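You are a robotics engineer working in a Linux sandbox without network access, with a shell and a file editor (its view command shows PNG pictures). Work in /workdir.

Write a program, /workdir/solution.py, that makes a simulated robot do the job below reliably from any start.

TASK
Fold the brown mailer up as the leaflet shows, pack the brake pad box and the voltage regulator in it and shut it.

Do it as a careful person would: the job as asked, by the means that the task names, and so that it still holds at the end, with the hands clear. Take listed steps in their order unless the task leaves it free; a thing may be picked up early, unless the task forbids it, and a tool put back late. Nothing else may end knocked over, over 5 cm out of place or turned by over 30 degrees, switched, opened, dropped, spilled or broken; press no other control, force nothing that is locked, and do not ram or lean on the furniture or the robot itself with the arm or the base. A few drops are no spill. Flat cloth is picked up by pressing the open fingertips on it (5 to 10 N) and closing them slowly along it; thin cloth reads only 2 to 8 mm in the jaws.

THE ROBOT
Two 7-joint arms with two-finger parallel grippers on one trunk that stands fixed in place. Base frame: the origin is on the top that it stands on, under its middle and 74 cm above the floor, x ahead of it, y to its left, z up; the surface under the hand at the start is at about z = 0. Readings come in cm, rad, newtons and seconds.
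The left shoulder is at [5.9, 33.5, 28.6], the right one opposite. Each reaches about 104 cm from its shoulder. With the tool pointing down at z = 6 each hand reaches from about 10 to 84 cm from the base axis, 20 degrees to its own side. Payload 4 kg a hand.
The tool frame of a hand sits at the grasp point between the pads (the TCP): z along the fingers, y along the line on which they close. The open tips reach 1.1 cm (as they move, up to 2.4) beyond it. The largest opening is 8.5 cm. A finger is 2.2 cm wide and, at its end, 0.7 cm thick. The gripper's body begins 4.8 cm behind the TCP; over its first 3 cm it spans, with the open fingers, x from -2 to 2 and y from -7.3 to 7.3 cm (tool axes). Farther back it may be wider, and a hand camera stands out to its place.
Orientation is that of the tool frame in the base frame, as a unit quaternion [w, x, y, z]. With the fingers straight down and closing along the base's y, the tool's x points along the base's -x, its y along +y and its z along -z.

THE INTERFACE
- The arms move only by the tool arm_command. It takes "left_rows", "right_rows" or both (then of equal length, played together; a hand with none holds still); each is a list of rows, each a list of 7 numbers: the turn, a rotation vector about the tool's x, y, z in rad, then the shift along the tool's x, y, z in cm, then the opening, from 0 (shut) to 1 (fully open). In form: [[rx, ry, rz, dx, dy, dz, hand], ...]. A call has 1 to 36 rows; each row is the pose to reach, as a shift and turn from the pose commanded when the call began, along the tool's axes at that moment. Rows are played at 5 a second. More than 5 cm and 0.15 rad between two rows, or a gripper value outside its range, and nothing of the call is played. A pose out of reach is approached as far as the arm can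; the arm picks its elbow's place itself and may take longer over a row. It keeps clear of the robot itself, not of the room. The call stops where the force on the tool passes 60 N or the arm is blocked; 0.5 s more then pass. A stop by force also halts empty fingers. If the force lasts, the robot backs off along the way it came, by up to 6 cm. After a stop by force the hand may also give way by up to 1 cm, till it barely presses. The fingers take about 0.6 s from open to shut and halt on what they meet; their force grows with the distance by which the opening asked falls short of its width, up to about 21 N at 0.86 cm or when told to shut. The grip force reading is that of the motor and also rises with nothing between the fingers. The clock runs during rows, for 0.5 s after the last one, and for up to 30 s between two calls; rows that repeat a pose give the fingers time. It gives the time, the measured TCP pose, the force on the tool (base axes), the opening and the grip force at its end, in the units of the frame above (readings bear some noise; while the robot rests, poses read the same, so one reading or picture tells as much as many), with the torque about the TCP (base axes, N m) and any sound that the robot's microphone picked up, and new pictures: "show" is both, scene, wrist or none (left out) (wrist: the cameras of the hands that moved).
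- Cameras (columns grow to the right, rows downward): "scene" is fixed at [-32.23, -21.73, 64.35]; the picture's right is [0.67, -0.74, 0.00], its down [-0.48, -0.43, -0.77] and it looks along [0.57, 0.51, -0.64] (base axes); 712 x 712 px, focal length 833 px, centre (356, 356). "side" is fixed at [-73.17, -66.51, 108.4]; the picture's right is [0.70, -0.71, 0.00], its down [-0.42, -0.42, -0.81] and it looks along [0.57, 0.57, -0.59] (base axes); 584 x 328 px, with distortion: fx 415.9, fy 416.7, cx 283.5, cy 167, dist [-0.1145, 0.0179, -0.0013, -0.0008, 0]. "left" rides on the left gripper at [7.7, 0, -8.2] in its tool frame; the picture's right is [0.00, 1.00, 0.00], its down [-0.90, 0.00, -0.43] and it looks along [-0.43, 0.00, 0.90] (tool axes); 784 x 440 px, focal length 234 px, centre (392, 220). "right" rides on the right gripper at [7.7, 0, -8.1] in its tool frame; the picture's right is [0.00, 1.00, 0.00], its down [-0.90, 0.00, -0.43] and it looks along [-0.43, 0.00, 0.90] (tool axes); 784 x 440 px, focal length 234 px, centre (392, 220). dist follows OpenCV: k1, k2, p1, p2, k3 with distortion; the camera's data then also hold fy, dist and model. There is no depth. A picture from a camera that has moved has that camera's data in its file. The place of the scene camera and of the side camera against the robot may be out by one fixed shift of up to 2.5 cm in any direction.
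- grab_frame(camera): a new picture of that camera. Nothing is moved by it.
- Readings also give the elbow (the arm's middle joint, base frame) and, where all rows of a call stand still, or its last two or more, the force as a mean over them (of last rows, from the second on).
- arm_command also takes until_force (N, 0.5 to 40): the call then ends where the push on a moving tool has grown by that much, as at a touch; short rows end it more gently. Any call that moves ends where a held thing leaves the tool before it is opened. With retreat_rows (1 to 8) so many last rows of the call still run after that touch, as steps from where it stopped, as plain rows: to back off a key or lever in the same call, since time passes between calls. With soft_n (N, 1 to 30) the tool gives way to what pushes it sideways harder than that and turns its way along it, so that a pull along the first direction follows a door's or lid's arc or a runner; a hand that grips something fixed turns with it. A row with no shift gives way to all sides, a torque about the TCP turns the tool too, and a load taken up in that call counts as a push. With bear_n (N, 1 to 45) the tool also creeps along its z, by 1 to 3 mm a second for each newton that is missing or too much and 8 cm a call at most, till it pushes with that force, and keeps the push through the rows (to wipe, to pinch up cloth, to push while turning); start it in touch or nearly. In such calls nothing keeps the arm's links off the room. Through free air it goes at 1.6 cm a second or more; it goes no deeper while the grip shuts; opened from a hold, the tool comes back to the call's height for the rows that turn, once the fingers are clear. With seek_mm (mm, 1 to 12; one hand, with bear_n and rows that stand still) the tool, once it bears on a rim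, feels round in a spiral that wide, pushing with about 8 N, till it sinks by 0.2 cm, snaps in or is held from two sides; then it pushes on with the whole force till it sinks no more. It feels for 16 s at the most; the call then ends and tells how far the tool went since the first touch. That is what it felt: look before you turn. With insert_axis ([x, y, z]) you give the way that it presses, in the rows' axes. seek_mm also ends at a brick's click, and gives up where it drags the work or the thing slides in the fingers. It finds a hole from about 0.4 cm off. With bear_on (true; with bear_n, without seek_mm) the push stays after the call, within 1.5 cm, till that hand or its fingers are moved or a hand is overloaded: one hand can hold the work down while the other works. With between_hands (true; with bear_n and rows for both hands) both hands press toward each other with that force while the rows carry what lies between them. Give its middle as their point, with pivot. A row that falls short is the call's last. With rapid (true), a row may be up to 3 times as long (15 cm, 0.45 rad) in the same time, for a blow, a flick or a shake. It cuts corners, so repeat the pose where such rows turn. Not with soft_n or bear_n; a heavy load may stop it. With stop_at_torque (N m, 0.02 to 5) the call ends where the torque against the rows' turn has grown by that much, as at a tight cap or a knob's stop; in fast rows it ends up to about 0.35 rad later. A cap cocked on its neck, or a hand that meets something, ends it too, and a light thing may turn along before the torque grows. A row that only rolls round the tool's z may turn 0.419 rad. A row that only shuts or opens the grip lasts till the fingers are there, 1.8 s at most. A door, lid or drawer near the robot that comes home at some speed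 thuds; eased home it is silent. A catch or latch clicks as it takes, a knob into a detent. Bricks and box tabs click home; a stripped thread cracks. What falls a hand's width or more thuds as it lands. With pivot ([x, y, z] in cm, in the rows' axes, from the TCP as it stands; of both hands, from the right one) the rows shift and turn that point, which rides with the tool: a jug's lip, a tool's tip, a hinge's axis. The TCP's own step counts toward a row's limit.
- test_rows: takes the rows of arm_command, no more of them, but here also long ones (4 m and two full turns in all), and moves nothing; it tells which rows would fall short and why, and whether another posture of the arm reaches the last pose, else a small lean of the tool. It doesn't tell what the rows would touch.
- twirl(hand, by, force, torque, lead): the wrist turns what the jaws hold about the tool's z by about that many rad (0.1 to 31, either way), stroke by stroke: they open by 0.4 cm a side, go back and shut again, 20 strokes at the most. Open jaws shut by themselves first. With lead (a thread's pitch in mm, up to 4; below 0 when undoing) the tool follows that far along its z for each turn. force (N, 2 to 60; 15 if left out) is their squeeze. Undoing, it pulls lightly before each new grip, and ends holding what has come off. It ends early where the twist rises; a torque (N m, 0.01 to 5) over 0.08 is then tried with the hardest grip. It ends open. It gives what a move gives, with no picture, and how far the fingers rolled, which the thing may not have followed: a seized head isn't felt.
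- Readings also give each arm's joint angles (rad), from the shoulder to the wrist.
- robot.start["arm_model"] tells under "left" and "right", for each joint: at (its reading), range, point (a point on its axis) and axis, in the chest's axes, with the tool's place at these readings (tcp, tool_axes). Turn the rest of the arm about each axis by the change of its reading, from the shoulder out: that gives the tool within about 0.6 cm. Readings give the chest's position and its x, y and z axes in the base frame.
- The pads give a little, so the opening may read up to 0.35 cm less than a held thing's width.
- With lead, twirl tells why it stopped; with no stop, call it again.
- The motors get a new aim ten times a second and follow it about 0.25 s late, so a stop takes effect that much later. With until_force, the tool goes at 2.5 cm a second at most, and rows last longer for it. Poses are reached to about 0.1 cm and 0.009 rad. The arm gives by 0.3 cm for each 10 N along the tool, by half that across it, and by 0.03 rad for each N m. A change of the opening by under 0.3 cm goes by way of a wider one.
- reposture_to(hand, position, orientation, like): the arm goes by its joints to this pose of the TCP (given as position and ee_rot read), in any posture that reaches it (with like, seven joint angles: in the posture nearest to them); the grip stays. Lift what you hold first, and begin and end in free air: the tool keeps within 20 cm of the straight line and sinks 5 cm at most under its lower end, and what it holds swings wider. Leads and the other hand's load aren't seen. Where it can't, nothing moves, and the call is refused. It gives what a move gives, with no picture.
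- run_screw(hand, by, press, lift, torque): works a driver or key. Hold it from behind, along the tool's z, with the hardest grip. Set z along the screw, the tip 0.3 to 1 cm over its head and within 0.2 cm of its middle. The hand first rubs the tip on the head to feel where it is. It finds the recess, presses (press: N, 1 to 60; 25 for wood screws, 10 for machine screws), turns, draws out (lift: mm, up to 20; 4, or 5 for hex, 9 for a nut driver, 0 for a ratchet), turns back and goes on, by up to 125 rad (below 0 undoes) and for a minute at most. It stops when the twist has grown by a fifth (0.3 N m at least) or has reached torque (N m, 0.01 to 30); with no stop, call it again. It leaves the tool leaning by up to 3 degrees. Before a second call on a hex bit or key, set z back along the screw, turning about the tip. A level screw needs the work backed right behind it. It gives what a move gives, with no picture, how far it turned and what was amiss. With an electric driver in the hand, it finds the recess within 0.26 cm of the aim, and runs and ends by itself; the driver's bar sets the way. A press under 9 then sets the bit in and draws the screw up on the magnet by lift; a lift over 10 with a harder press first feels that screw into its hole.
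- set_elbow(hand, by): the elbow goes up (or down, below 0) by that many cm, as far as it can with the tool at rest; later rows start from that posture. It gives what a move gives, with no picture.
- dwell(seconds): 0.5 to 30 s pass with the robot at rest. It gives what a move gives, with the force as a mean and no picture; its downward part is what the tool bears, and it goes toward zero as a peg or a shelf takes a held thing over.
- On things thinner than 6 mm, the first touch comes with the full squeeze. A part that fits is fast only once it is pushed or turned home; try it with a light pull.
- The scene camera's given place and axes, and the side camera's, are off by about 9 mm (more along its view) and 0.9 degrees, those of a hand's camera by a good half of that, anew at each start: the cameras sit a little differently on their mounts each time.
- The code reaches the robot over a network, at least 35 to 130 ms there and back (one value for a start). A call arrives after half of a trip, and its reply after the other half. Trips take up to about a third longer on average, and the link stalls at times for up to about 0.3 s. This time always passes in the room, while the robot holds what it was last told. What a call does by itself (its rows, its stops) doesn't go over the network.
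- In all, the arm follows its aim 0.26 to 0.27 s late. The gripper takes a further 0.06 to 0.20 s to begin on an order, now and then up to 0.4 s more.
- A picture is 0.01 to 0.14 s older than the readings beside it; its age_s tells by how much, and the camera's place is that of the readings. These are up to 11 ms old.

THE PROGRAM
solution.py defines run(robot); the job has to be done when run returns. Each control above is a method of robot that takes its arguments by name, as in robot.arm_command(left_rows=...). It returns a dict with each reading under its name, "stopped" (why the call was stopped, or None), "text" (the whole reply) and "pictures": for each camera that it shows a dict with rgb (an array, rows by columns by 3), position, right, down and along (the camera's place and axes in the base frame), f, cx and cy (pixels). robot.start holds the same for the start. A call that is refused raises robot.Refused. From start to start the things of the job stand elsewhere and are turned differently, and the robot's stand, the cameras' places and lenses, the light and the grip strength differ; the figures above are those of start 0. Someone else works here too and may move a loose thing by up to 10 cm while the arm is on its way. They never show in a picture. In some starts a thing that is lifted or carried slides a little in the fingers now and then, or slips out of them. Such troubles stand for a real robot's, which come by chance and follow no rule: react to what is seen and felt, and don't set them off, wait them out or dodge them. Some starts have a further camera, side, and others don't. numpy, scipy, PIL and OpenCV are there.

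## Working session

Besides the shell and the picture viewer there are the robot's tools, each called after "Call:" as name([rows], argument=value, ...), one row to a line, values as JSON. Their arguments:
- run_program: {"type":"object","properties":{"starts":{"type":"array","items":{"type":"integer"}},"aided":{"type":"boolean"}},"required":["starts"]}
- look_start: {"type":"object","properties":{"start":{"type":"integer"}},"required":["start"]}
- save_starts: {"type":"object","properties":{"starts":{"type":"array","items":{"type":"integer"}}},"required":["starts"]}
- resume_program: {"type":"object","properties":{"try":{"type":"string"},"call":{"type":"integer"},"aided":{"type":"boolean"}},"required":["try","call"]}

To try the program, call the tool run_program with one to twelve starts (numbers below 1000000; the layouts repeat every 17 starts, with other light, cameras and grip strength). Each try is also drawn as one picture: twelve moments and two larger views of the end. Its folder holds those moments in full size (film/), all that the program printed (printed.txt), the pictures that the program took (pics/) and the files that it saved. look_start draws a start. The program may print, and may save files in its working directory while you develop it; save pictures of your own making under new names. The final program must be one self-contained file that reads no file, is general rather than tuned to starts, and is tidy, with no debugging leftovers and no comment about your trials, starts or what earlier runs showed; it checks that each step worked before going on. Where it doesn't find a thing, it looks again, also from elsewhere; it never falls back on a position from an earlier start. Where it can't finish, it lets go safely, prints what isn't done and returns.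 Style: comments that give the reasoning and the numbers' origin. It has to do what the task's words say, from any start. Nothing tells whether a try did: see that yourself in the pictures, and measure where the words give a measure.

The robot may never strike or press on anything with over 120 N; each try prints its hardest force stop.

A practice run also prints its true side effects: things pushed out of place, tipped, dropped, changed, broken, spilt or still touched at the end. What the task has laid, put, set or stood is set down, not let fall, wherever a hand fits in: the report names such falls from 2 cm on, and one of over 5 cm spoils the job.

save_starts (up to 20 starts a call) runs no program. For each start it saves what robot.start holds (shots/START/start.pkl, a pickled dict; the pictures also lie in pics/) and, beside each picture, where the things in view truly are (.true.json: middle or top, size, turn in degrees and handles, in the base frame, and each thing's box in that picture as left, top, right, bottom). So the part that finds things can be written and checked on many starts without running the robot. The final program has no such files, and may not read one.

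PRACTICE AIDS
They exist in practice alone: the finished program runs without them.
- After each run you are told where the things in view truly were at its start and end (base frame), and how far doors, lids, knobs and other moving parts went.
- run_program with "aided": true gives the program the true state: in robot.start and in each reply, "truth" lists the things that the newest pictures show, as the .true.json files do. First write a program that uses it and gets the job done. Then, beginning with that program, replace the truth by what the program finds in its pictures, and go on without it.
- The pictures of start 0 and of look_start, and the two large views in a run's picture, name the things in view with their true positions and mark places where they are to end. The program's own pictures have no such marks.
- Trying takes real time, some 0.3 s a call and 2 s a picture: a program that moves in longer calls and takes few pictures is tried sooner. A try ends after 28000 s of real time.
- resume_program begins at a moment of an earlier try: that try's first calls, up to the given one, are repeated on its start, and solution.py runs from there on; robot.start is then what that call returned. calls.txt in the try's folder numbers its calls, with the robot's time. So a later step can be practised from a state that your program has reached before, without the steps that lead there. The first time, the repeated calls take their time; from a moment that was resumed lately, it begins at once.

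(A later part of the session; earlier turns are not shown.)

```bash
cd /workdir/dev; cat steps.py | head -400
```

```text
# ---------------------------------------------------------------------------------------------------------------
# The job.

TRIES = 4
# A shut lid is at 90 degrees; one whose tuck flap has missed the mailer springs back to about 50.
SHUT = 72
# The angles to which the creases spring back. The ears are bent outward as they scrape past the side flaps.
BACK_STANDING = {"back wall": 82, "lid": -19, "tuck": 4, "left back ear": -29, "right back ear": -29}
FRONT_STANDING = {"front wall": 90, "left front ear": -40, "right front ear": -40}
SIDE_CREASES, SIDE_SPRUNG = ("outer wall", "wall top", "inner wall"), (52, 45, 60)
# The angles within which they lie if the hand loses the lid while raising it.
HALF_BENT = {"back wall": (0, 100), "lid": (-25, 20), "tuck": (-10, 70)}


@dataclass
class Item:
    name: str
    width: float
    matcher: object
    side: int            # its half of the mailer
    place: Place = None  # where it was last seen
    spot: Place = None   # where it waits while the mailer is folded
    hand: str = None     # the hand that packs it


class Job:
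    def __init__(self, robot):
        self.bot = Robot(robot)
        self.cameras = {"scene": Camera(1.5, 0.02), "left": Camera(0.5, 0.01), "right": Camera(0.5, 0.01)}
        # The search for the flat blank spreads out from the middle of the scene camera's view.
        self.state = dict(dict.fromkeys(CREASES, 0.0), x=18, y=30, yaw=0)
        self.items = [Item("brake pad box", 4.8, brake_box_match, 1), Item("voltage regulator", 4.4, regulator_match, -1)]
        self.site = None
        self.places = {}         # where the mailer lies for each stage
        self.dodge = 0           # degrees by which the hands keep off the left shoulder at the back wall
        self.holds = {}          # hand: the pose in which it holds the mailer down
        self.loads = {}          # hand: the way back to where it took up its item
        self.clicks_before = {}  # hand: the count of clicks when it began its side wall

    @property
    def box(self):
        return Place(self.state["x"], self.state["y"], self.state["yaw"])

    def expect(self, place, angles=()):
        self.state.update(angles, x=place.x, y=place.y, yaw=place.yaw)

    # Looking and planning.

    def view(self, camera):
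        picture = self.bot.io.grab_frame(camera=camera)["pictures"][camera]
        return View(picture, self.cameras[camera], np.vstack([TRUNK, *map(self.bot.balls, HANDS)]))

    def views_from(self, hand, stations):
        """Pictures from above, at stations given as (x, y, the camera's side)."""
        poses = [Pose([x, y, 20], down(side), OPEN) for x, y, side in stations]
        self.bot.travel(hand, poses)
        views = []
        for pose in poses:
            self.bot.move(hand, [pose, pose])
            views.append(self.view(hand))
        self.bot.park(hand)
        return views

    def overview(self):
        """The mailer from both sides and from the scene camera."""
        x, y = np.clip(self.box.x, 26, 32), self.box.y
        return (self.views_from("right", [(x - 4, min(y - 17, 22), -EY)])
                + self.views_from("left", [(x + 4, y + 17, EY)]) + [self.view("scene")])

    def look(self, ranges=(), views=None):
        """Find the mailer anew. `ranges` has the creases that are in doubt, with their least and greatest angles."""
        ranges, views = dict(ranges), views or [self.view(camera) for camera in self.cameras]
        doubt = {**dict.fromkeys(CREASES, 3), **dict.fromkeys(ranges, 10), "x": 2, "y": 2, "yaw": 6}
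        seen, quality = fit_outline(views, search_angles(views, self.state, ranges), doubt)
        if quality < 0.7:
            elsewhere = search_angles(views, search_place(views, self.state, 16, 40), ranges)
            seen, quality = max((seen, quality), fit_outline(views, elsewhere, doubt), key=lambda fit: fit[1])
        require(quality > 0.3, "the mailer does not look as it should")
        self.state.update({k: seen[k] for k in ("x", "y", "yaw", *ranges)})

    def survey(self):
        """Find everything. The blank's known outline also tells how each camera sits on its mount."""
        for hand in HANDS:
            self.bot.park(hand, OPEN)
        scene = self.view("scene")
        self.state = search_place([scene], self.state, 36, 60)
        y = self.state["y"]
        near = min(y, 25)
        right = self.views_from("right", [(22, near - 10, -EY), (22, near + 2, EY), (30, near - 28, -EX),
                                          (29, near - 54, -EX)])
        close = right + self.views_from("left", [(31, y + 18, -EX), (31, y + 6, -EY)])
        doubt = {"x": 3, "y": 3, "yaw": 10}
        afar, self.state = (fit_outline(views, search_place(views, self.state, 8, 12), doubt)[0]
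                            for views in ([scene], close))
        scene.camera.error[:3] += scene.axes @ [self.state["x"] - afar["x"], self.state["y"] - afar["y"], 0]
        self.state, quality = fit_outline([scene] + close, self.state, doubt, self.cameras.values())
        require(quality > 0.6, "the flat mailer is not to be seen")
        for item in self.items:
            score, item.place = find_item(close, item.matcher, (28, y), 45)
            require(score > 0.36, f"the {item.name} is not to be seen")
        stands = [find_stand(close, y), find_stand(right[-1:], y - 72)]
        self.site = Site([scene] + close, [place for score, place in stands if score > 0.25], self.bot.arm)
        self.plan()

    def plan(self):
        """Choose the mailer's place for each stage, and spots for the items off its track.

        The places wished for lie midway between the mast and the left arm's foot: close to the robot while the
        blank is long, and farther out once the left wrist has to work over it."""
        def put(name, wish, *variants):
            found = [site.best_place(wish, stage) for stage in variants]
            best = int(np.argmin([cost for cost, _ in found]))
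            self.places[name] = found[best][1]
            return found[best][1], best

        site = self.site
        site.mark(self.box(lying()) + [item.place(oblong(-5, 5, 3)) for item in self.items], 1, 0)
        lifting, _ = put("lifting", Place(11, 17.5, 0), LIFTING)
        place, dodging = put("doubling", Place(28.3, 17.5, 0), doubling_stage(0), doubling_stage(30))
        self.dodge = 30 * dodging
        for name, stage in (("front", FRONT), ("right ears", ear_stage("right")), ("left ears", ear_stage("left")),
                            ("left wall", rolling_stage("left")), ("right wall", rolling_stage("right"))):
            place, _ = put(name, place, stage)
        for place in (self.box.towards(self.catching_place(), t) for t in np.linspace(0, 1, 6)):
            site.mark(place(lying()), 2)
        site.mark(lifting(lying()), 2)
        for a, b in pairwise(self.places.values()):
            site.mark([outline for t in np.linspace(0, 1, 6) for outline in a.towards(b, t)(BACK_UP)], 3)
        shutting, _ = put("shutting", Place(24.5, 19, 0), SHUTTING)
        for item in self.items:
            hands, pose = ("right", "left"), packing_pose(item.side, item.width)
            item.hand = hands[put(item.name, shutting, *(packing_stage(hand, pose) for hand in hands))[1]]
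        # An item that the left hand has to bring gets the nearer spot.
        for item in sorted(self.items, key=lambda item: -item.place.y):
            wish = Place(*self.places["right wall"](vec(6, -29, 0))[:2], 0) if item.hand == "right" else item.place
            item.spot = site.best_place(wish, waiting_stage({item.hand, self.nearer_hand(item)}))[1]
            site.mark([item.spot(oblong(-4.3, 4.3, 2.4))], 1)

    def catching_place(self):
        lifting = self.places["lifting"]
        return self.site.best_place(self.box if self.box.distance(lifting) < 20 else lifting, CATCHING)[1]

    def choose(self, hand, routes):
        """The first route that the arm follows well and freely, else the best: (its index, its room in cm)."""
        merits, rooms = [], []
        for poses in routes:
            rooms.append(self.site.clearance(between(poses[0], poses))[0])
            clear = min(0.15, (rooms[-1] - 0.6) / 10)
            merits.append(min(clear, self.bot.ways(hand, poses)[0][0]) if clear > -0.1 else clear - 1)
            if merits[-1] > 0.14:
                break
        best = int(np.argmax(merits))
        return best, rooms[best]

    # The two items.

    @staticmethod
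    def nearer_hand(item):
        return "left" if item.place.y > (34 if item.hand == "right" and item.place.x < 33 else 24) else "right"

    def spot_item(self, item, hand):
        """Find the item from the hand over it; where that fails, from higher up and from both sides."""
        last = item.place
        for shift in ((0, 0, 0), (0, 0, 11), (0, 8, 0), (0, -16, 0)):
            if any(shift):
                self.bot.move(hand, [self.bot.aim[hand].moved(vec(*shift))] * 3)
            score, place = find_item([self.view(hand)], item.matcher, last.o, 20 if any(shift) else 12)
            if score > (0.25 if np.linalg.norm(place.o - last.o) < 3 else 0.42):
                item.place = place
                return
        item.place = None
        raise Trouble(f"the {item.name} is not where it was")

    def search_item(self, item):
        """Look over the whole table for an item that has been lost from sight."""
        middle = self.places["front"]
        y = middle.y
        views = (self.views_from("right", [(24, y - 36, -EY), (24, y - 19, -EY)])
                 + self.views_from("left", [(32, y + 19, EY), (31, y + 30, -EX)]))
        score, place = find_item(views, item.matcher, middle.o, 50)
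        require(score > 0.42, f"the {item.name} is not to be seen")
        item.place = place

    def pick(self, item, hand, onward, leans):
        """Take the item so that it can be carried along one of the routes `onward(lean)`. Gives that route."""
        def route(grip, rest):
            low = item.place(grip)
            return [low.moved(9 * EZ, OPEN), low, low.lifted(rest[0].p[2]), *rest, rest[-1].lifted(14)]

        bot, blocked = self.bot, False
        for _ in range(6):
            options = [(item_grip(item.width + 1.8, flip, lean), rest) for lean in leans for flip in (0, 180)
                       for rest in onward(lean)]
            best, room = self.choose(hand, [route(*option) for option in options])
            grip, rest = options[best]
            bot.travel(hand, route(grip, rest))
            last = item.place
            self.spot_item(item, hand)
            if np.linalg.norm(item.place.o - last.o) > 2 or abs(sin(item.place.yaw - last.yaw)) > 0.25:
                blocked = False
                continue
            if (blocked or room < 0.5) and np.linalg.norm(item.spot.o - item.place.o) > 3:
                self.draw_out(item, hand)
                blocked = False
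                continue
            low = item.place(Place(0, 0, 180 * (cos(item.place.yaw - last.yaw) < 0))(grip))
            bot.move(hand, [low.moved(7 * EZ)] * 3)
            bot.move(hand, low, 0.5, until_force=5)
            blocked = bot.aim[hand].p[2] > low.p[2] + 0.4
            if not blocked:
                bot.move(hand, [bot.aim[hand].moved(gap=0)] * 4, 1.5)
                if abs(bot.pose(hand).gap - item.width) < 0.4:
                    self.loads[hand] = [bot.aim[hand].lifted(rest[0].p[2]), bot.aim[hand]]
                    return rest
            self.let_go(hand, min(OPEN, item.width + 2.5))
        raise Trouble(f"the {item.name} could not be gripped")

    def draw_out(self, item, hand):
        """With a fingertip on its top, draw an item toward its spot from where the open hand has no room."""
        way_out = unit(item.spot.o - item.place.o)
        tops = [tip_at(item.place.o + ITEM_HEIGHT * EZ, down(turn(EZ, a) @ way_out), 0) for a in (0, 45, -45, 90, -90)]
        routes = [[top.moved(5 * EZ), top, top.moved(4.5 * way_out)] for top in tops]
        route = routes[self.choose(hand, routes)[0]]
        self.bot.travel(hand, route)
        self.bear(hand, route[1], 8)
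        self.drag(hand, route[2:], 8)
        item.place = Place(*route[2].p[:2], item.place.yaw)

    def set_down(self, hand, route):
        bot, goal = self.bot, route[-1]
        bot.move(hand, [bot.aim[hand].lifted(route[0].p[2]), *route[:-1], goal.moved(1.2 * EZ)], 2.5, holding=True)
        bot.move(hand, goal.moved(-0.9 * EZ), 0.2, until_force=4)
        require(abs(bot.aim[hand].p[2] - goal.p[2]) < 0.8, "the table is not felt under the load")
        del self.loads[hand]
        self.let_go(hand, bot.pose(hand).gap + 2)

    def set_aside(self, item, height=3):
        """Bring an item to its spot, carrying it low in case it slips."""
        def onward(lean):
            goals = (item.spot(item_grip(0, flip, lean)) for flip in (0, 180))
            return [[goal.moved(height * EZ), goal] for goal in goals]

        if item.place is None:
            self.search_item(item)
        if item.place.distance(item.spot) < 1:
            return
        hand = self.nearer_hand(item)
        self.bot.park("right")
        if hand == "left":
            self.bot.shift("right", vec(-3, -25, 2))
        self.set_down(hand, self.pick(item, hand, onward, (0, 14, -14, 28, -28, 40)))
        item.place = item.spot
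        self.bot.park("right")

    def pack(self, item):
        def onward(_):
            # The way in is from the side, past the open lid.
            return [self.box([inside.moved(vec(-1, 23 * SIDE[hand], 9)), inside.moved(9 * EZ), inside])]

        bot, hand, inside = self.bot, item.hand, packing_pose(item.side, item.width)
        self.release()
        if item.place is None:
            self.search_item(item)
        if self.packed(item):
            return
        self.slide_to(self.places[item.name])
        if np.linalg.norm(item.place.o - item.spot.o) > 12:
            self.set_aside(item, 9)
        route = self.pick(item, hand, onward, [0])
        seat = self.seat(item, 0)
        bot.move(hand, [self.loads[hand][0], route[0]], 2.5, holding=True)
        self.loads[hand].insert(0, route[0])
        bot.move(hand, [route[1]] * 3, 2.5, holding=True)
        self.look()
        # Between the fingers an item is seen up to 1 cm off, so within that only a change tells of a slip.
        slip = self.seat(item, seat) - seat * (abs(seat) < 1)
        goal = self.box(inside.moved(-slip * EX))
        bot.move(hand, [goal.moved(8 * EZ)] * 3, holding=True)
        bot.move(hand, goal, 0.5, until_force=4, holding=True)
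        require(bot.aim[hand].p[2] < goal.p[2] + ITEM_HEIGHT + 0.8, f"the {item.name} does not go in")
        goal = bot.aim[hand]
        loose = goal.moved(item.side * 0.4 * goal.R[:, 1], item.width + 1.2)
        del self.loads[hand]
        bot.move(hand, [goal.moved(gap=item.width - 0.5), loose, loose, loose, loose.back(9)], 1)
        item.place = Place(*self.box(vec(0.3, item.side * 3.6, 0))[:2], self.box.yaw)
        bot.move(hand, [item.place(item_grip(OPEN)).moved(vec(2, 0, 12))] * 3)
        self.spot_item(item, hand)
        bot.park(hand)
        require(self.packed(item), f"the {item.name} is not in the mailer")

    def packed(self, item):
        return all(abs(self.box.local(item.place.o)[:2]) < [HALF_X - 1, HALF_Y - 1])

    def seat(self, item, otherwise):
        """How far the held item sits off the middle of the fingers, along its length."""
        view = self.view(item.hand).relative(self.bot.pose(item.hand), item_grip(0))
        score, place = find_item([view], item.matcher, (0, 0), 1)
        return place.x if score > 0.2 and abs(place.y) < 0.6 and abs(place.x) < 3 else otherwise

    # Holding and moving the mailer.

    def approach(self, hand, poses, ranges=()):
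        """Go to the first of the poses, which are in the mailer's frame, and see that the mailer is still there."""
        for _ in range(3):
            before = self.box
            self.bot.travel(hand, before(poses))
            self.look(ranges)
            for other, pose in self.holds.items():
                require(self.box(pose).distance(self.bot.pose(other)) < 2.5, "the mailer has moved under the hand")
            if np.linalg.norm(self.box(poses[0]).p - before(poses[0]).p) < 2.5:
                self.bot.move(hand, self.box(poses[0]))
                return
        raise Trouble("the mailer does not stay in its place")

    def bear(self, hand, pose, force):
        """Come down to the pose and keep pressing there."""
        bot = self.bot
        bot.move(hand, pose.moved(0.4 * EZ), 0.5, until_force=6)
        require(bot.aim[hand].p[2] < pose.p[2] + 1.2, "something is in the way of the hand")
        bot.move(hand, [pose.moved(0.3 * EZ)] * 8, bear_n=force, bear_on=True, insert_axis=(pose.R.T @ -EZ).tolist())
        require(np.linalg.norm(bot.force(hand)) > force / 2, "the hand finds nothing to press on")

    def hold(self, hand, pose, force):
        if hand not in self.holds or self.holds[hand].distance(pose) > 0:
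            self.release()
            self.approach(hand, [pose.moved(8 * EZ), pose])
            self.holds[hand] = pose
            self.bear(hand, self.box(pose), force)

    def release(self):
        for hand in self.holds:
            self.bot.lift(hand, 2)
            self.bot.park(hand)
        self.holds = {}

    def drag(self, hand, path, force):
        """The pads grip better than the table, so what the hand presses on goes with it."""
        self.bot.move(hand, path, 0.5, 0.03, bear_n=force, insert_axis=(path[0].R.T @ -EZ).tolist())
        self.bot.lift(hand, 2)
        self.bot.park(hand)

    def pinch(self, hand, pose):
        """Shut the fingers on one layer of card."""
        bot = self.bot
        bot.move(hand, [pose.moved(gap=bot.aim[hand].gap), pose.moved(gap=0.8)] + [pose.moved(gap=0)] * 3, 0.8)
        require(bot.pose(hand).gap > 0.4 * CARD, "the fingers have missed the card")

    def let_go(self, hand, gap=4.0, back=3):
        loose = self.bot.aim[hand].moved(gap=gap)
        self.bot.move(hand, [loose, loose, loose, loose.back(back)], 1.5)
        self.bot.park(hand)

    def lay_out(self):
        """Drag the flat blank to where both hands can get at its far end."""
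        def path(pose):
            places = [self.box.towards(goal, t) for t in np.linspace(0, 1, 12)]
            for stand in self.site.stands[:1]:
                # As the blank turns, its far corners would swing into the leaflet.
                overlaps = [max(0, 1 + stand.local(place(np.vstack(lying())))[:, 0].max()) for place in places]
                places[1:] = [Place(p.x - overlap, p.y, p.yaw) for p, overlap in zip(places, overlaps)][1:]
            return [place(pose) for place in places]

        for _ in range(4):
            goal = self.catching_place()
            if goal.distance(self.box) < 0.5:
                return
            # The arm's give keeps the blank half a centimetre short of the aim.
            goal = Place(goal.x - 0.5, goal.y, goal.yaw)
            hand, pose = "right", leaning_hold(14.5)
            if self.bot.arm[hand].reach(path(pose.lifted()))[0] < 0:
                hand, pose = "left", leaning_hold(19, -15)
            self.approach(hand, [pose.moved(8 * EZ), *map(self.box.local, path(pose))])
            self.bear(hand, self.box(pose), 12)
            self.drag(hand, path(pose), 12)
        raise Trouble("the blank does not come clear of the leaflet")

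    def slide_to(self, goal):
        """Bring the mailer to a place by its front wall, held as near its middle as the right hand reaches."""
        grip = wall_grip(np.clip(28 - max(goal.y, self.box.y), -5.5, -2.3))
        for _ in range(4):
            off = goal.local(self.box.o)
            if -0.6 < off[0] < 1 and abs(off[1]) < 1.2 and abs(self.box.yaw - goal.yaw) < 4:
                return
            self.release()
            self.approach("right", [grip.moved(5 * EZ, 4.5), grip, self.box.local(goal(grip))])
            self.pinch("right", self.box(grip))
            self.bot.move("right", goal(grip), 1.0, 0.06)
            self.expect(goal)
            self.let_go("right")
            self.look()
        raise Trouble("the mailer does not come to its place")

    # Folding.

    def raise_flap(self, hand, flap, later):
        """Get a finger behind a flat flap. Gives the flap with its place corrected by what the finger felt."""
        def at(*args, **more):
            return self.box(felt.edge(*args, **more))
```

```bash
cd /workdir/dev; sed -n 400,731p steps.py
```

```text
            return self.box(felt.edge(*args, **more))

        def push():
            return bot.force(hand) @ outward

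        def catch_edge(force, press):
            """Feel for the table, then for the edge, and push on that. Gives how far the aim lies past it."""
            start = self.box(flap.edge(0, 0.9))
            bot.move(hand, [start.moved(height * EZ) for height in (1.8, 1.1, 0.6)])
            bot.move(hand, start.moved(-0.5 * EZ), 0.1, until_force=3)
            felt.hinge = flap.hinge + (bot.aim[hand].p - start.p) * EZ
            # Pressed lightly on the table, the tip cannot ride up over the edge.
            bot.move(hand, [at(-press, 0.8), at(-press, -1.2)], 0.15, until_force=5)
            past = (at(0, 0).p - bot.aim[hand].p) @ outward + 0.03 * force
            for _ in range(5):
                bot.move(hand, [at(-press, -past)] * 5, 0.2)
                if push() > force - 1.2:
                    break
                past += GIVE * (force - push())
            error = (bot.pose(hand).p - at(0, 0).p) @ outward
            felt.hinge = felt.hinge + error * flap.out
            return past + error

        def lift_edge(past):
            """A short flap is bent till it stays ajar. A long one is held up while the finger tips under it."""
            top = [at(height, -past) for height in (1.9, 2.7, 3.4)] if short else [at(1.1, -past, roll=20)]
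            bot.move(hand, [at(0.3, -past), at(1.1, -past), *top], 0.4 if short else 0.25, 0.07)
            if push() < 3:
                return False
            if short:
                bot.move(hand, [at(1.5, 0.9), at(0.3, 0.9)], 0.4)
            else:
                bot.move(hand, [at(1.5, -past, 70, roll=20, yaw=0), at(1.7, -past, 50, roll=20, yaw=0)], 0.25, 0.07)
            return True

        bot, felt, short = self.bot, replace(flap), flap.length <= WALL
        self.approach(hand, [flap.edge(0, 0.9).moved(8 * EZ), flap.edge(0, 0.9), *later])
        outward = self.box.R @ flap.out
        if flap.length * sin(self.state[flap.name]) > 2:
            bot.move(hand, at(0.4, 0.9), 1.5)
        else:
            variants = ((0, 0.1), (0, 0.15), (2, 0.05), (-1, 0.2), (3, 0), (1, 0.1))
            require(any(lift_edge(catch_edge(flap.push + more, press)) for more, press in variants),
                    f"the edge of the {flap.name} slips off the finger")
        if short:
            bot.move(hand, at(0.05, 0.9, yaw=0))
            bot.move(hand, [at(0.05, -0.5, yaw=0)] * 3 + [at(height, -0.5, depth=1, yaw=0) for height in (2, 3, 3.8)], 0.3)
        else:
            bot.move(hand, at(2.2, -0.2, 50, depth=0.7, roll=20, yaw=0), 0.25, 0.07)
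        return replace(felt, hinge=vec(*felt.hinge[:2], MID))

    def catch_tuck(self, later):
        """Bend up the tuck flap of the flat blank and pinch it: it is the handle for the lid and the back wall."""
        bot = self.bot
        self.lay_out()
        self.hold("right", leaning_hold(14.5), 25)
        flap = self.raise_flap("left", TUCK_FLAP, [self.box.local(pose) for pose in later])
        bot.move("left", self.box([flap.touch(*a) for a in (
            (42, 4.9, 78), (48, 4.9, 70), (56, 4.8, 64), (72, 4.5, 64), (80, 2.75, 64))]), 0.6)
        bot.move("left", self.box([flap.touch(80, 2.75, 64, gap=3), flap.touch(74, 2.75, 68, gap=1)]
                                  + [tuck_from_above(flap, 0, 0, 70)] * 4), 0.35)
        require(bot.pose("left").gap > 0.4 * CARD, "the tuck flap did not come up")
        bot.lift("right", 2)

    def catch_tuck_again(self, later):
        """Pinch the tuck flap where it has sprung to after slipping out of the fingers."""
        def grip():
            back, lid, tuck = np.cumsum([self.state[name] for name in HALF_BENT])
            slope = np.clip(tuck, 62, 95)
            return tuck_from_above(TUCK_FLAP, back, lid, slope).moved(3 * (way(tuck) - way(slope)), 6)

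        self.approach("left", [grip().back(6), grip(), *map(self.box.local, later)], HALF_BENT)
        self.bot.move("left", self.box(grip().back(5)))
        self.bot.move("left", self.box(grip()), 0.8)
        back, lid, tuck = np.cumsum([self.state[name] for name in HALF_BENT])
        self.pinch("left", self.box(tuck_from_above(TUCK_FLAP, back, lid, np.clip(tuck, 62, 95))))

    def back_wall(self):
        """The left hand raises lid and back wall as one plate; the right one holds the floor, then creases the wall."""
        def plate(back, slope, lid=None, pull=0.0):
            return tuck_from_above(TUCK_FLAP, back, lid or back, slope, pull)

        bot, near, far = self.bot, self.places["lifting"], self.places["doubling"]
        # The left hand leans away from the right one, as far as its own shoulder lets it.
        lean = 104 - self.dodge / 3
        press = partial(presser, roll=0.7 * self.dodge)
        rest = self.state["back wall"] * (self.state["back wall"] > 5)
        if rest > 75:
            self.expect(self.box, BACK_STANDING)
            return
        later = near([plate(rest, 70), plate(70, 72)]) + far([plate(110, min(95, lean)), plate(172, lean, 110)])
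        flat = not rest and self.state["tuck"] < 20
        (self.catch_tuck if flat else self.catch_tuck_again)(later)

        over_floor = near(leaning_hold(-1, 20)).moved(2 * EZ)
        if flat:
            bot.move("right", over_floor)
        bot.move("left", near(plate(rest, 70)), 1.0, 0.06, holding=True)
        if not flat:
            bot.travel("right", [over_floor.back(12), over_floor, far(leaning_hold(-1, 33, self.dodge))])
        self.expect(near, {"back wall": rest, "lid": 0, "tuck": 70 - rest})
        self.look()
        self.holds = {"right": leaning_hold(-1, 20)}
        self.bear("right", self.box(leaning_hold(-1, 20)), 25)
        # A light pull keeps the plate straight, so that the crease at the floor yields and not the lid's.
        angles = np.maximum(rest, (0, 0, 0, 3, 6, *range(10, 75, 5)))
        bot.move("left", self.box([plate(a, max(66, a), pull=np.interp(a, (30, 60), (0.5, 0.1))) for a in angles]
                                  + [plate(74, 100)]), 1, holding=True)

        # With the lid up the blank is short enough to go out from the robot. The right hand hovers over its floor.
        bot.lift("right", 0.9)
        here = self.box
        shares = np.linspace(0, 1, 20)
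        bot.move("right", here(leaning_hold(-1, 20)).moved(0.15 * EZ))
        bot.move_both({"left": [here.towards(far, t)(plate(74 + 4 * t, 100 + 5 * t).moved(2.5 * t * EX)) for t in shares],
                       "right": [here.towards(far, t)(leaning_hold(-1, 20 + 13 * t, self.dodge * t)).moved(0.2 * EZ)
                                 for t in shares]}, holding=True)
        self.expect(far, {"back wall": 70, "lid": 6, "tuck": 30})
        self.bear("right", far(leaning_hold(-1, 33, self.dodge)), 20)
        self.look({"back wall": (55, 85)})
        box = self.box
        bot.move("left", box([plate(a, min(slope, lean)) for a, slope in ((80, 102), (90, 100), (100, 97), (112, 95))]),
                 1, holding=True)

        # Past upright the lid itself holds the floor down. The right hand goes round it to behind the wall.
        bot.lift("right", 2)
        self.holds = {}
        here = box.local(bot.aim["right"])
        bot.move("right", box([here.moved(-20 * EY, OPEN), Pose(here.p + vec(4, -24, 8), down(-EX), 0)]))
        beside, above = box([press(128).moved(vec(1, -22, 5)), press(128).moved(vec(1, 0, 3))])
        bot.travel("right", [beside, *box([press(128), press(175)])])
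        bot.move("left", box([plate(122, min(99, lean)), plate(132, lean)]), 1, holding=True)
        bot.move("right", [above, box(press(122))], 2)
        for pushed, back, lid in ((132, 131, 131), (148, 142, 127), (164, 152, 119), (180, 160, 112), (184, 162, 111)):
            bot.move_both({"left": [box(plate(back, lean, lid))], "right": [box(press(pushed))]}, 0.3)
        bot.move_both({"left": box([plate(back, lean, lid) for back, lid in ((150, 117), (140, 120), (132, 116))]),
                       "right": box([press(angle) for angle in (158, 140, 120)])})
        bot.move("right", [above, beside], 2)
        bot.move("left", box([plate(120, min(96, lean), 103), plate(100, 82, 83), plate(83, 74, 68)]), 1)
        self.let_go("left", 3.5)
        bot.park("right")
        self.expect(box, BACK_STANDING)
        self.look({"back wall": (40, 100)})
        require(self.state["back wall"] > 68, "the back wall does not stand")

    def front_wall(self):
        bot, goal = self.bot, self.places["front"]
        if self.state["front wall"] > 70:
            return
        if self.box.distance(goal) > 2.5:
            pose = FLOOR_HOLD["right"][0]
            self.approach("right", [pose.moved(8 * EZ), pose, self.box.local(goal(pose))])
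            self.bear("right", self.box(pose), 12)
            self.drag("right", [goal(pose)], 12)
            self.expect(goal)
        self.hold("left", *FLOOR_HOLD["left"])
        flap = self.raise_flap("right", FRONT_FLAP, front_sweep(FRONT_FLAP))
        path = self.box(front_sweep(flap))
        bot.move("right", path[:8] + path[7:8] * 3, 0.7)
        require(bot.force("right") @ self.box.R @ flap.out > 1, "the front wall has slipped off the finger")
        bot.move("right", path[8:] + path[-1:] * 4, 0.35)
        bot.move("right", path[:2:-1], 1.5)
        bot.shift("right", 8 * EZ)
        self.expect(self.box, FRONT_STANDING)
        self.look({"front wall": (0, 110)})
        bot.park("right")
        require(self.state["front wall"] > 70, "the front wall does not stand")

    def double_over(self, hand, name, sweep, squeeze, leave):
        bot = self.bot
        bot.move(hand, self.box(sweep), 0.8)
        bot.move(hand, self.box(squeeze), 0.35)
        layers = bot.pose(hand).gap / CARD
        bot.move(hand, self.box(leave), 0.4)
        require(layers > 1.5, f"the {name} did not fold")
        self.state[name] = 90

    def ear(self, hand, end):
        name = f"{hand} {end} ear"
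        self.slide_to(self.places[hand + " ears"])
        self.hold(OTHER[hand], *FLOOR_HOLD[OTHER[hand]])
        paths = ear_paths(SIDE[hand], 1 if end == "back" else -1, min(self.state[name], -10))
        self.approach(hand, [paths[0][0].moved(4 * EZ)] + sum(paths, []))
        self.double_over(hand, name, *paths)
        self.bot.park(hand)

    def side_wall(self, hand):
        """Stand the side flap up, wrap it over the ears, and press its tab into the floor's slot."""
        bot, side = self.bot, SIDE[hand]
        self.slide_to(self.places[hand + " wall"])
        self.hold(OTHER[hand], *(FLOOR_HOLD["right"] if hand == "left" else INNER_HOLD))
        clicks = self.clicks_before.setdefault(hand, bot.clicks)
        creases = [f"{hand} {part}" for part in SIDE_CREASES]
        if self.state[creases[1]] + self.state[creases[2]] > 50:
            roll = [astride(side, *a) for a in ROLL_AGAIN]
            self.approach(hand, [roll[0].moved(5 * EZ)] + roll)
        else:
            roll = [astride(side, *a) for a in ROLL[1:2] * 2 + ROLL[1:]]
            flap = self.raise_flap(hand, SIDE_FLAPS[hand], rising_path(SIDE_FLAPS[hand]) + roll)
            bot.move(hand, self.box(rising_path(flap)), 0.8, 0.1)
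        bot.move(hand, self.box(roll), 0.4)
        # Squeezed quickly, the tab would shoot past its slot. Outer wall, ear and inner wall make three layers.
        squeeze, top = (self.box(astride(side, (8.3, z), (9, z), shut=True)) for z in (1.2, WALL + CARD))
        for gaps in (np.linspace(2.2, 1.4, 8), np.linspace(1.4, 0.45, 36), np.linspace(0.45, 0, 18)):
            bot.move(hand, [squeeze.moved(gap=gap) for gap in gaps], 0.3)
            layers = bot.pose(hand).gap / CARD
            if gaps[-1] < 1 and layers < 4:
                break
        loose = squeeze.moved(gap=min(OPEN, layers * CARD + 0.9))
        bot.move(hand, [loose, loose, loose, loose.moved(7 * EZ)], 1)
        require(layers > 2, f"the {hand} side wall did not roll over")
        self.state.update(zip(creases, SIDE_SPRUNG))
        require(layers < 4, f"the {hand} side wall has jammed")
        bot.move(hand, [top.moved(1.6 * EZ)] * 3, 0.5)
        bot.move(hand, top.moved(-0.7 * EZ), 0.15, until_force=16)
        bot.lift(hand, 2)
        bot.park(hand)
        require(bot.clicks > clicks, f"the {hand} side wall's tab did not click home")
        self.state.update({**dict.fromkeys(creases, 90), "front wall": 85, "back wall": 84})

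    def take_tuck(self, hand):
        """Pinch the tuck flap from the side, as it stands, and hold the lid nearly upright."""
        def grip():
            back, lid, tuck = (self.state[name] for name in ranges)
            return tuck_from_side(SIDE[hand], back + lid, tuck, back, 5.5)

        ranges = {"back wall": (80, 95), "lid": (-35, 70), "tuck": (-30, 80)}
        self.approach(hand, [grip().back(8), grip()] + lid_work(SIDE[hand]), ranges)
        self.bot.move(hand, self.box(grip().back(6)))
        self.pinch(hand, self.box(grip()))
        self.bot.move(hand, self.box(tuck_from_side(SIDE[hand])), 1)
        self.state.update({"back wall": 88, "lid": -8, "tuck": 0})

    def wings(self):
        """One hand holds the lid while the other doubles its wing over. The left one ends up holding it."""
        bot = self.bot
        # A lid that hangs forward is too near the right shoulder, so then the left hand takes it first.
        hands = ["right", "left"] if self.state["lid"] < 10 else ["left", "right", "left"]
        self.take_tuck(hands[0])
        self.approach(hands[1], lid_work(SIDE[hands[1]]))
        for hand in hands[1:]:
            self.double_over(hand, f"{hand} wing", *wing_paths(SIDE[hand]))
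            grip = tuck_from_side(SIDE[hand], gap=3)
            bot.move(hand, self.box([grip.back(6.5), grip]), 1.5)
            self.pinch(hand, self.box(grip))
            loose = bot.aim[OTHER[hand]].moved(gap=3)
            bot.move(OTHER[hand], [loose, loose, loose, loose.back(11)], 1.5)
        self.double_over("right", "right wing", *wing_paths(-1))
        bot.park("right")

    def close_lid(self):
        """The left hand bends the tuck flap square and hands the lid over to the right one, which drives it home."""
        bot = self.bot
        bot.move("left", self.box([tuck_from_side(1, 80 + 42 * t, 90 * t, 90) for t in np.linspace(0, 1, 12)]), 1)
        self.state.update({"back wall": 90, "lid": 32, "tuck": 90})
        self.approach("right", [FORK_WIDE.back(5), FORK_WIDE] + CLOSING)
        require(bot.pose("left").gap > 0.4 * CARD, "the tuck flap has slipped out of the fingers")
        box = self.box
        bot.move("right", box(FORK_WIDE), 0.7)
        bot.move("right", [box(fork(122, 5.5, 38, 7.1))] * 3, 1)
        loose = bot.aim["left"].moved(0.3 * box.R @ way(122), 0.8)
        bot.move("left", [loose] * 4, 1)
        bot.move("left", loose.back(8), 1)
        bot.move("left", box(PROP[:2]), 1.5)
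        bot.move("left", box(PROP[2]), 0.3)
        # Each pose is repeated, as the fingers lag behind the arm.
        bot.move("right", [box(pose) for pose in CLOSING for _ in range(5)], 1)
        bot.move("right", [box(CLOSING[-1])] * 8, bear_n=10)
        bot.lift("right", 8)
        bot.move("left", box(PROP[1::-1]), 1.5)
        for hand in HANDS:
            bot.park(hand)
        self.state.update({"lid": 90, "front wall": 87})
        self.look({"lid": (20, 95)}, self.overview())

    def shut(self):
        if self.state["lid"] < SHUT:
            self.slide_to(self.places["shutting"] if self.state["lid"] < 10 else self.box)
            self.wings()
            self.close_lid()
        require(self.state["lid"] >= SHUT, "the lid has sprung open")

    # The order of work.

    def steps(self):
        """(what it is, how it is done, the creases that are in doubt if it fails), in the leaflet's order."""
        steps = [("look at the table", self.survey, None)]
        steps += [(f"set the {item.name} aside", partial(self.set_aside, item), {}) for item in self.items]
        steps += [("fold up the back wall", self.back_wall, HALF_BENT),
                  ("fold up the front wall", self.front_wall, {"front wall": (0, 100)})]
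        steps += [(f"fold in the {hand} {end} ear", partial(self.ear, hand, end), {f"{hand} {end} ear": (-50, 100)})
                  for hand in ("right", "left") for end in ("front", "back")]
        steps += [(f"roll over the {hand} side wall", partial(self.side_wall, hand),
                   {f"{hand} {part}": (0, 100) for part in SIDE_CREASES}) for hand in HANDS]
        steps += [(f"pack the {item.name}", partial(self.pack, item), {}) for item in self.items]
        return steps + [("shut the lid", self.shut, {"lid": (-35, 95), "tuck": (-30, 95)})]

    def withdraw(self):
        """Let go safely: a held item is put back, and each hand backs out along its fingers, the holding one last."""
        bot = self.bot
        for hand in sorted(HANDS, key=lambda hand: hand in self.holds):
            with suppress(Trouble, bot.io.Refused):
                gap = bot.pose(hand).gap
                if hand in self.loads and gap > 1:
                    self.set_down(hand, self.loads[hand])
            with suppress(Trouble, bot.io.Refused):
                if bot.aim[hand].p[2] < CRUISE - 0.5:
                    self.let_go(hand, min(OPEN, gap + 1.5) if gap > 0.4 * CARD else 0, 7)
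            with suppress(Trouble, bot.io.Refused):
                bot.park(hand)
        self.holds, self.loads = {}, {}

    def attempt(self, name, step, doubts):
        """Do a step. If it fails, let go, see how things stand, and do it again from there."""
        for again in range(TRIES):
            try:
                if again and doubts is not None:
                    self.look(doubts, self.overview())
                step()
                return True
            except (Trouble, self.bot.io.Refused) as trouble:
                print(f"Trying to {name}: {trouble}")
                self.withdraw()
        return False


def run(robot):
    job = Job(robot)
    steps = job.steps()
    while steps and job.attempt(*steps[0]):
        steps.pop(0)
    print("Not done: " + "; ".join(step[0] for step in steps) if steps else "The mailer is folded, packed and shut.")
```

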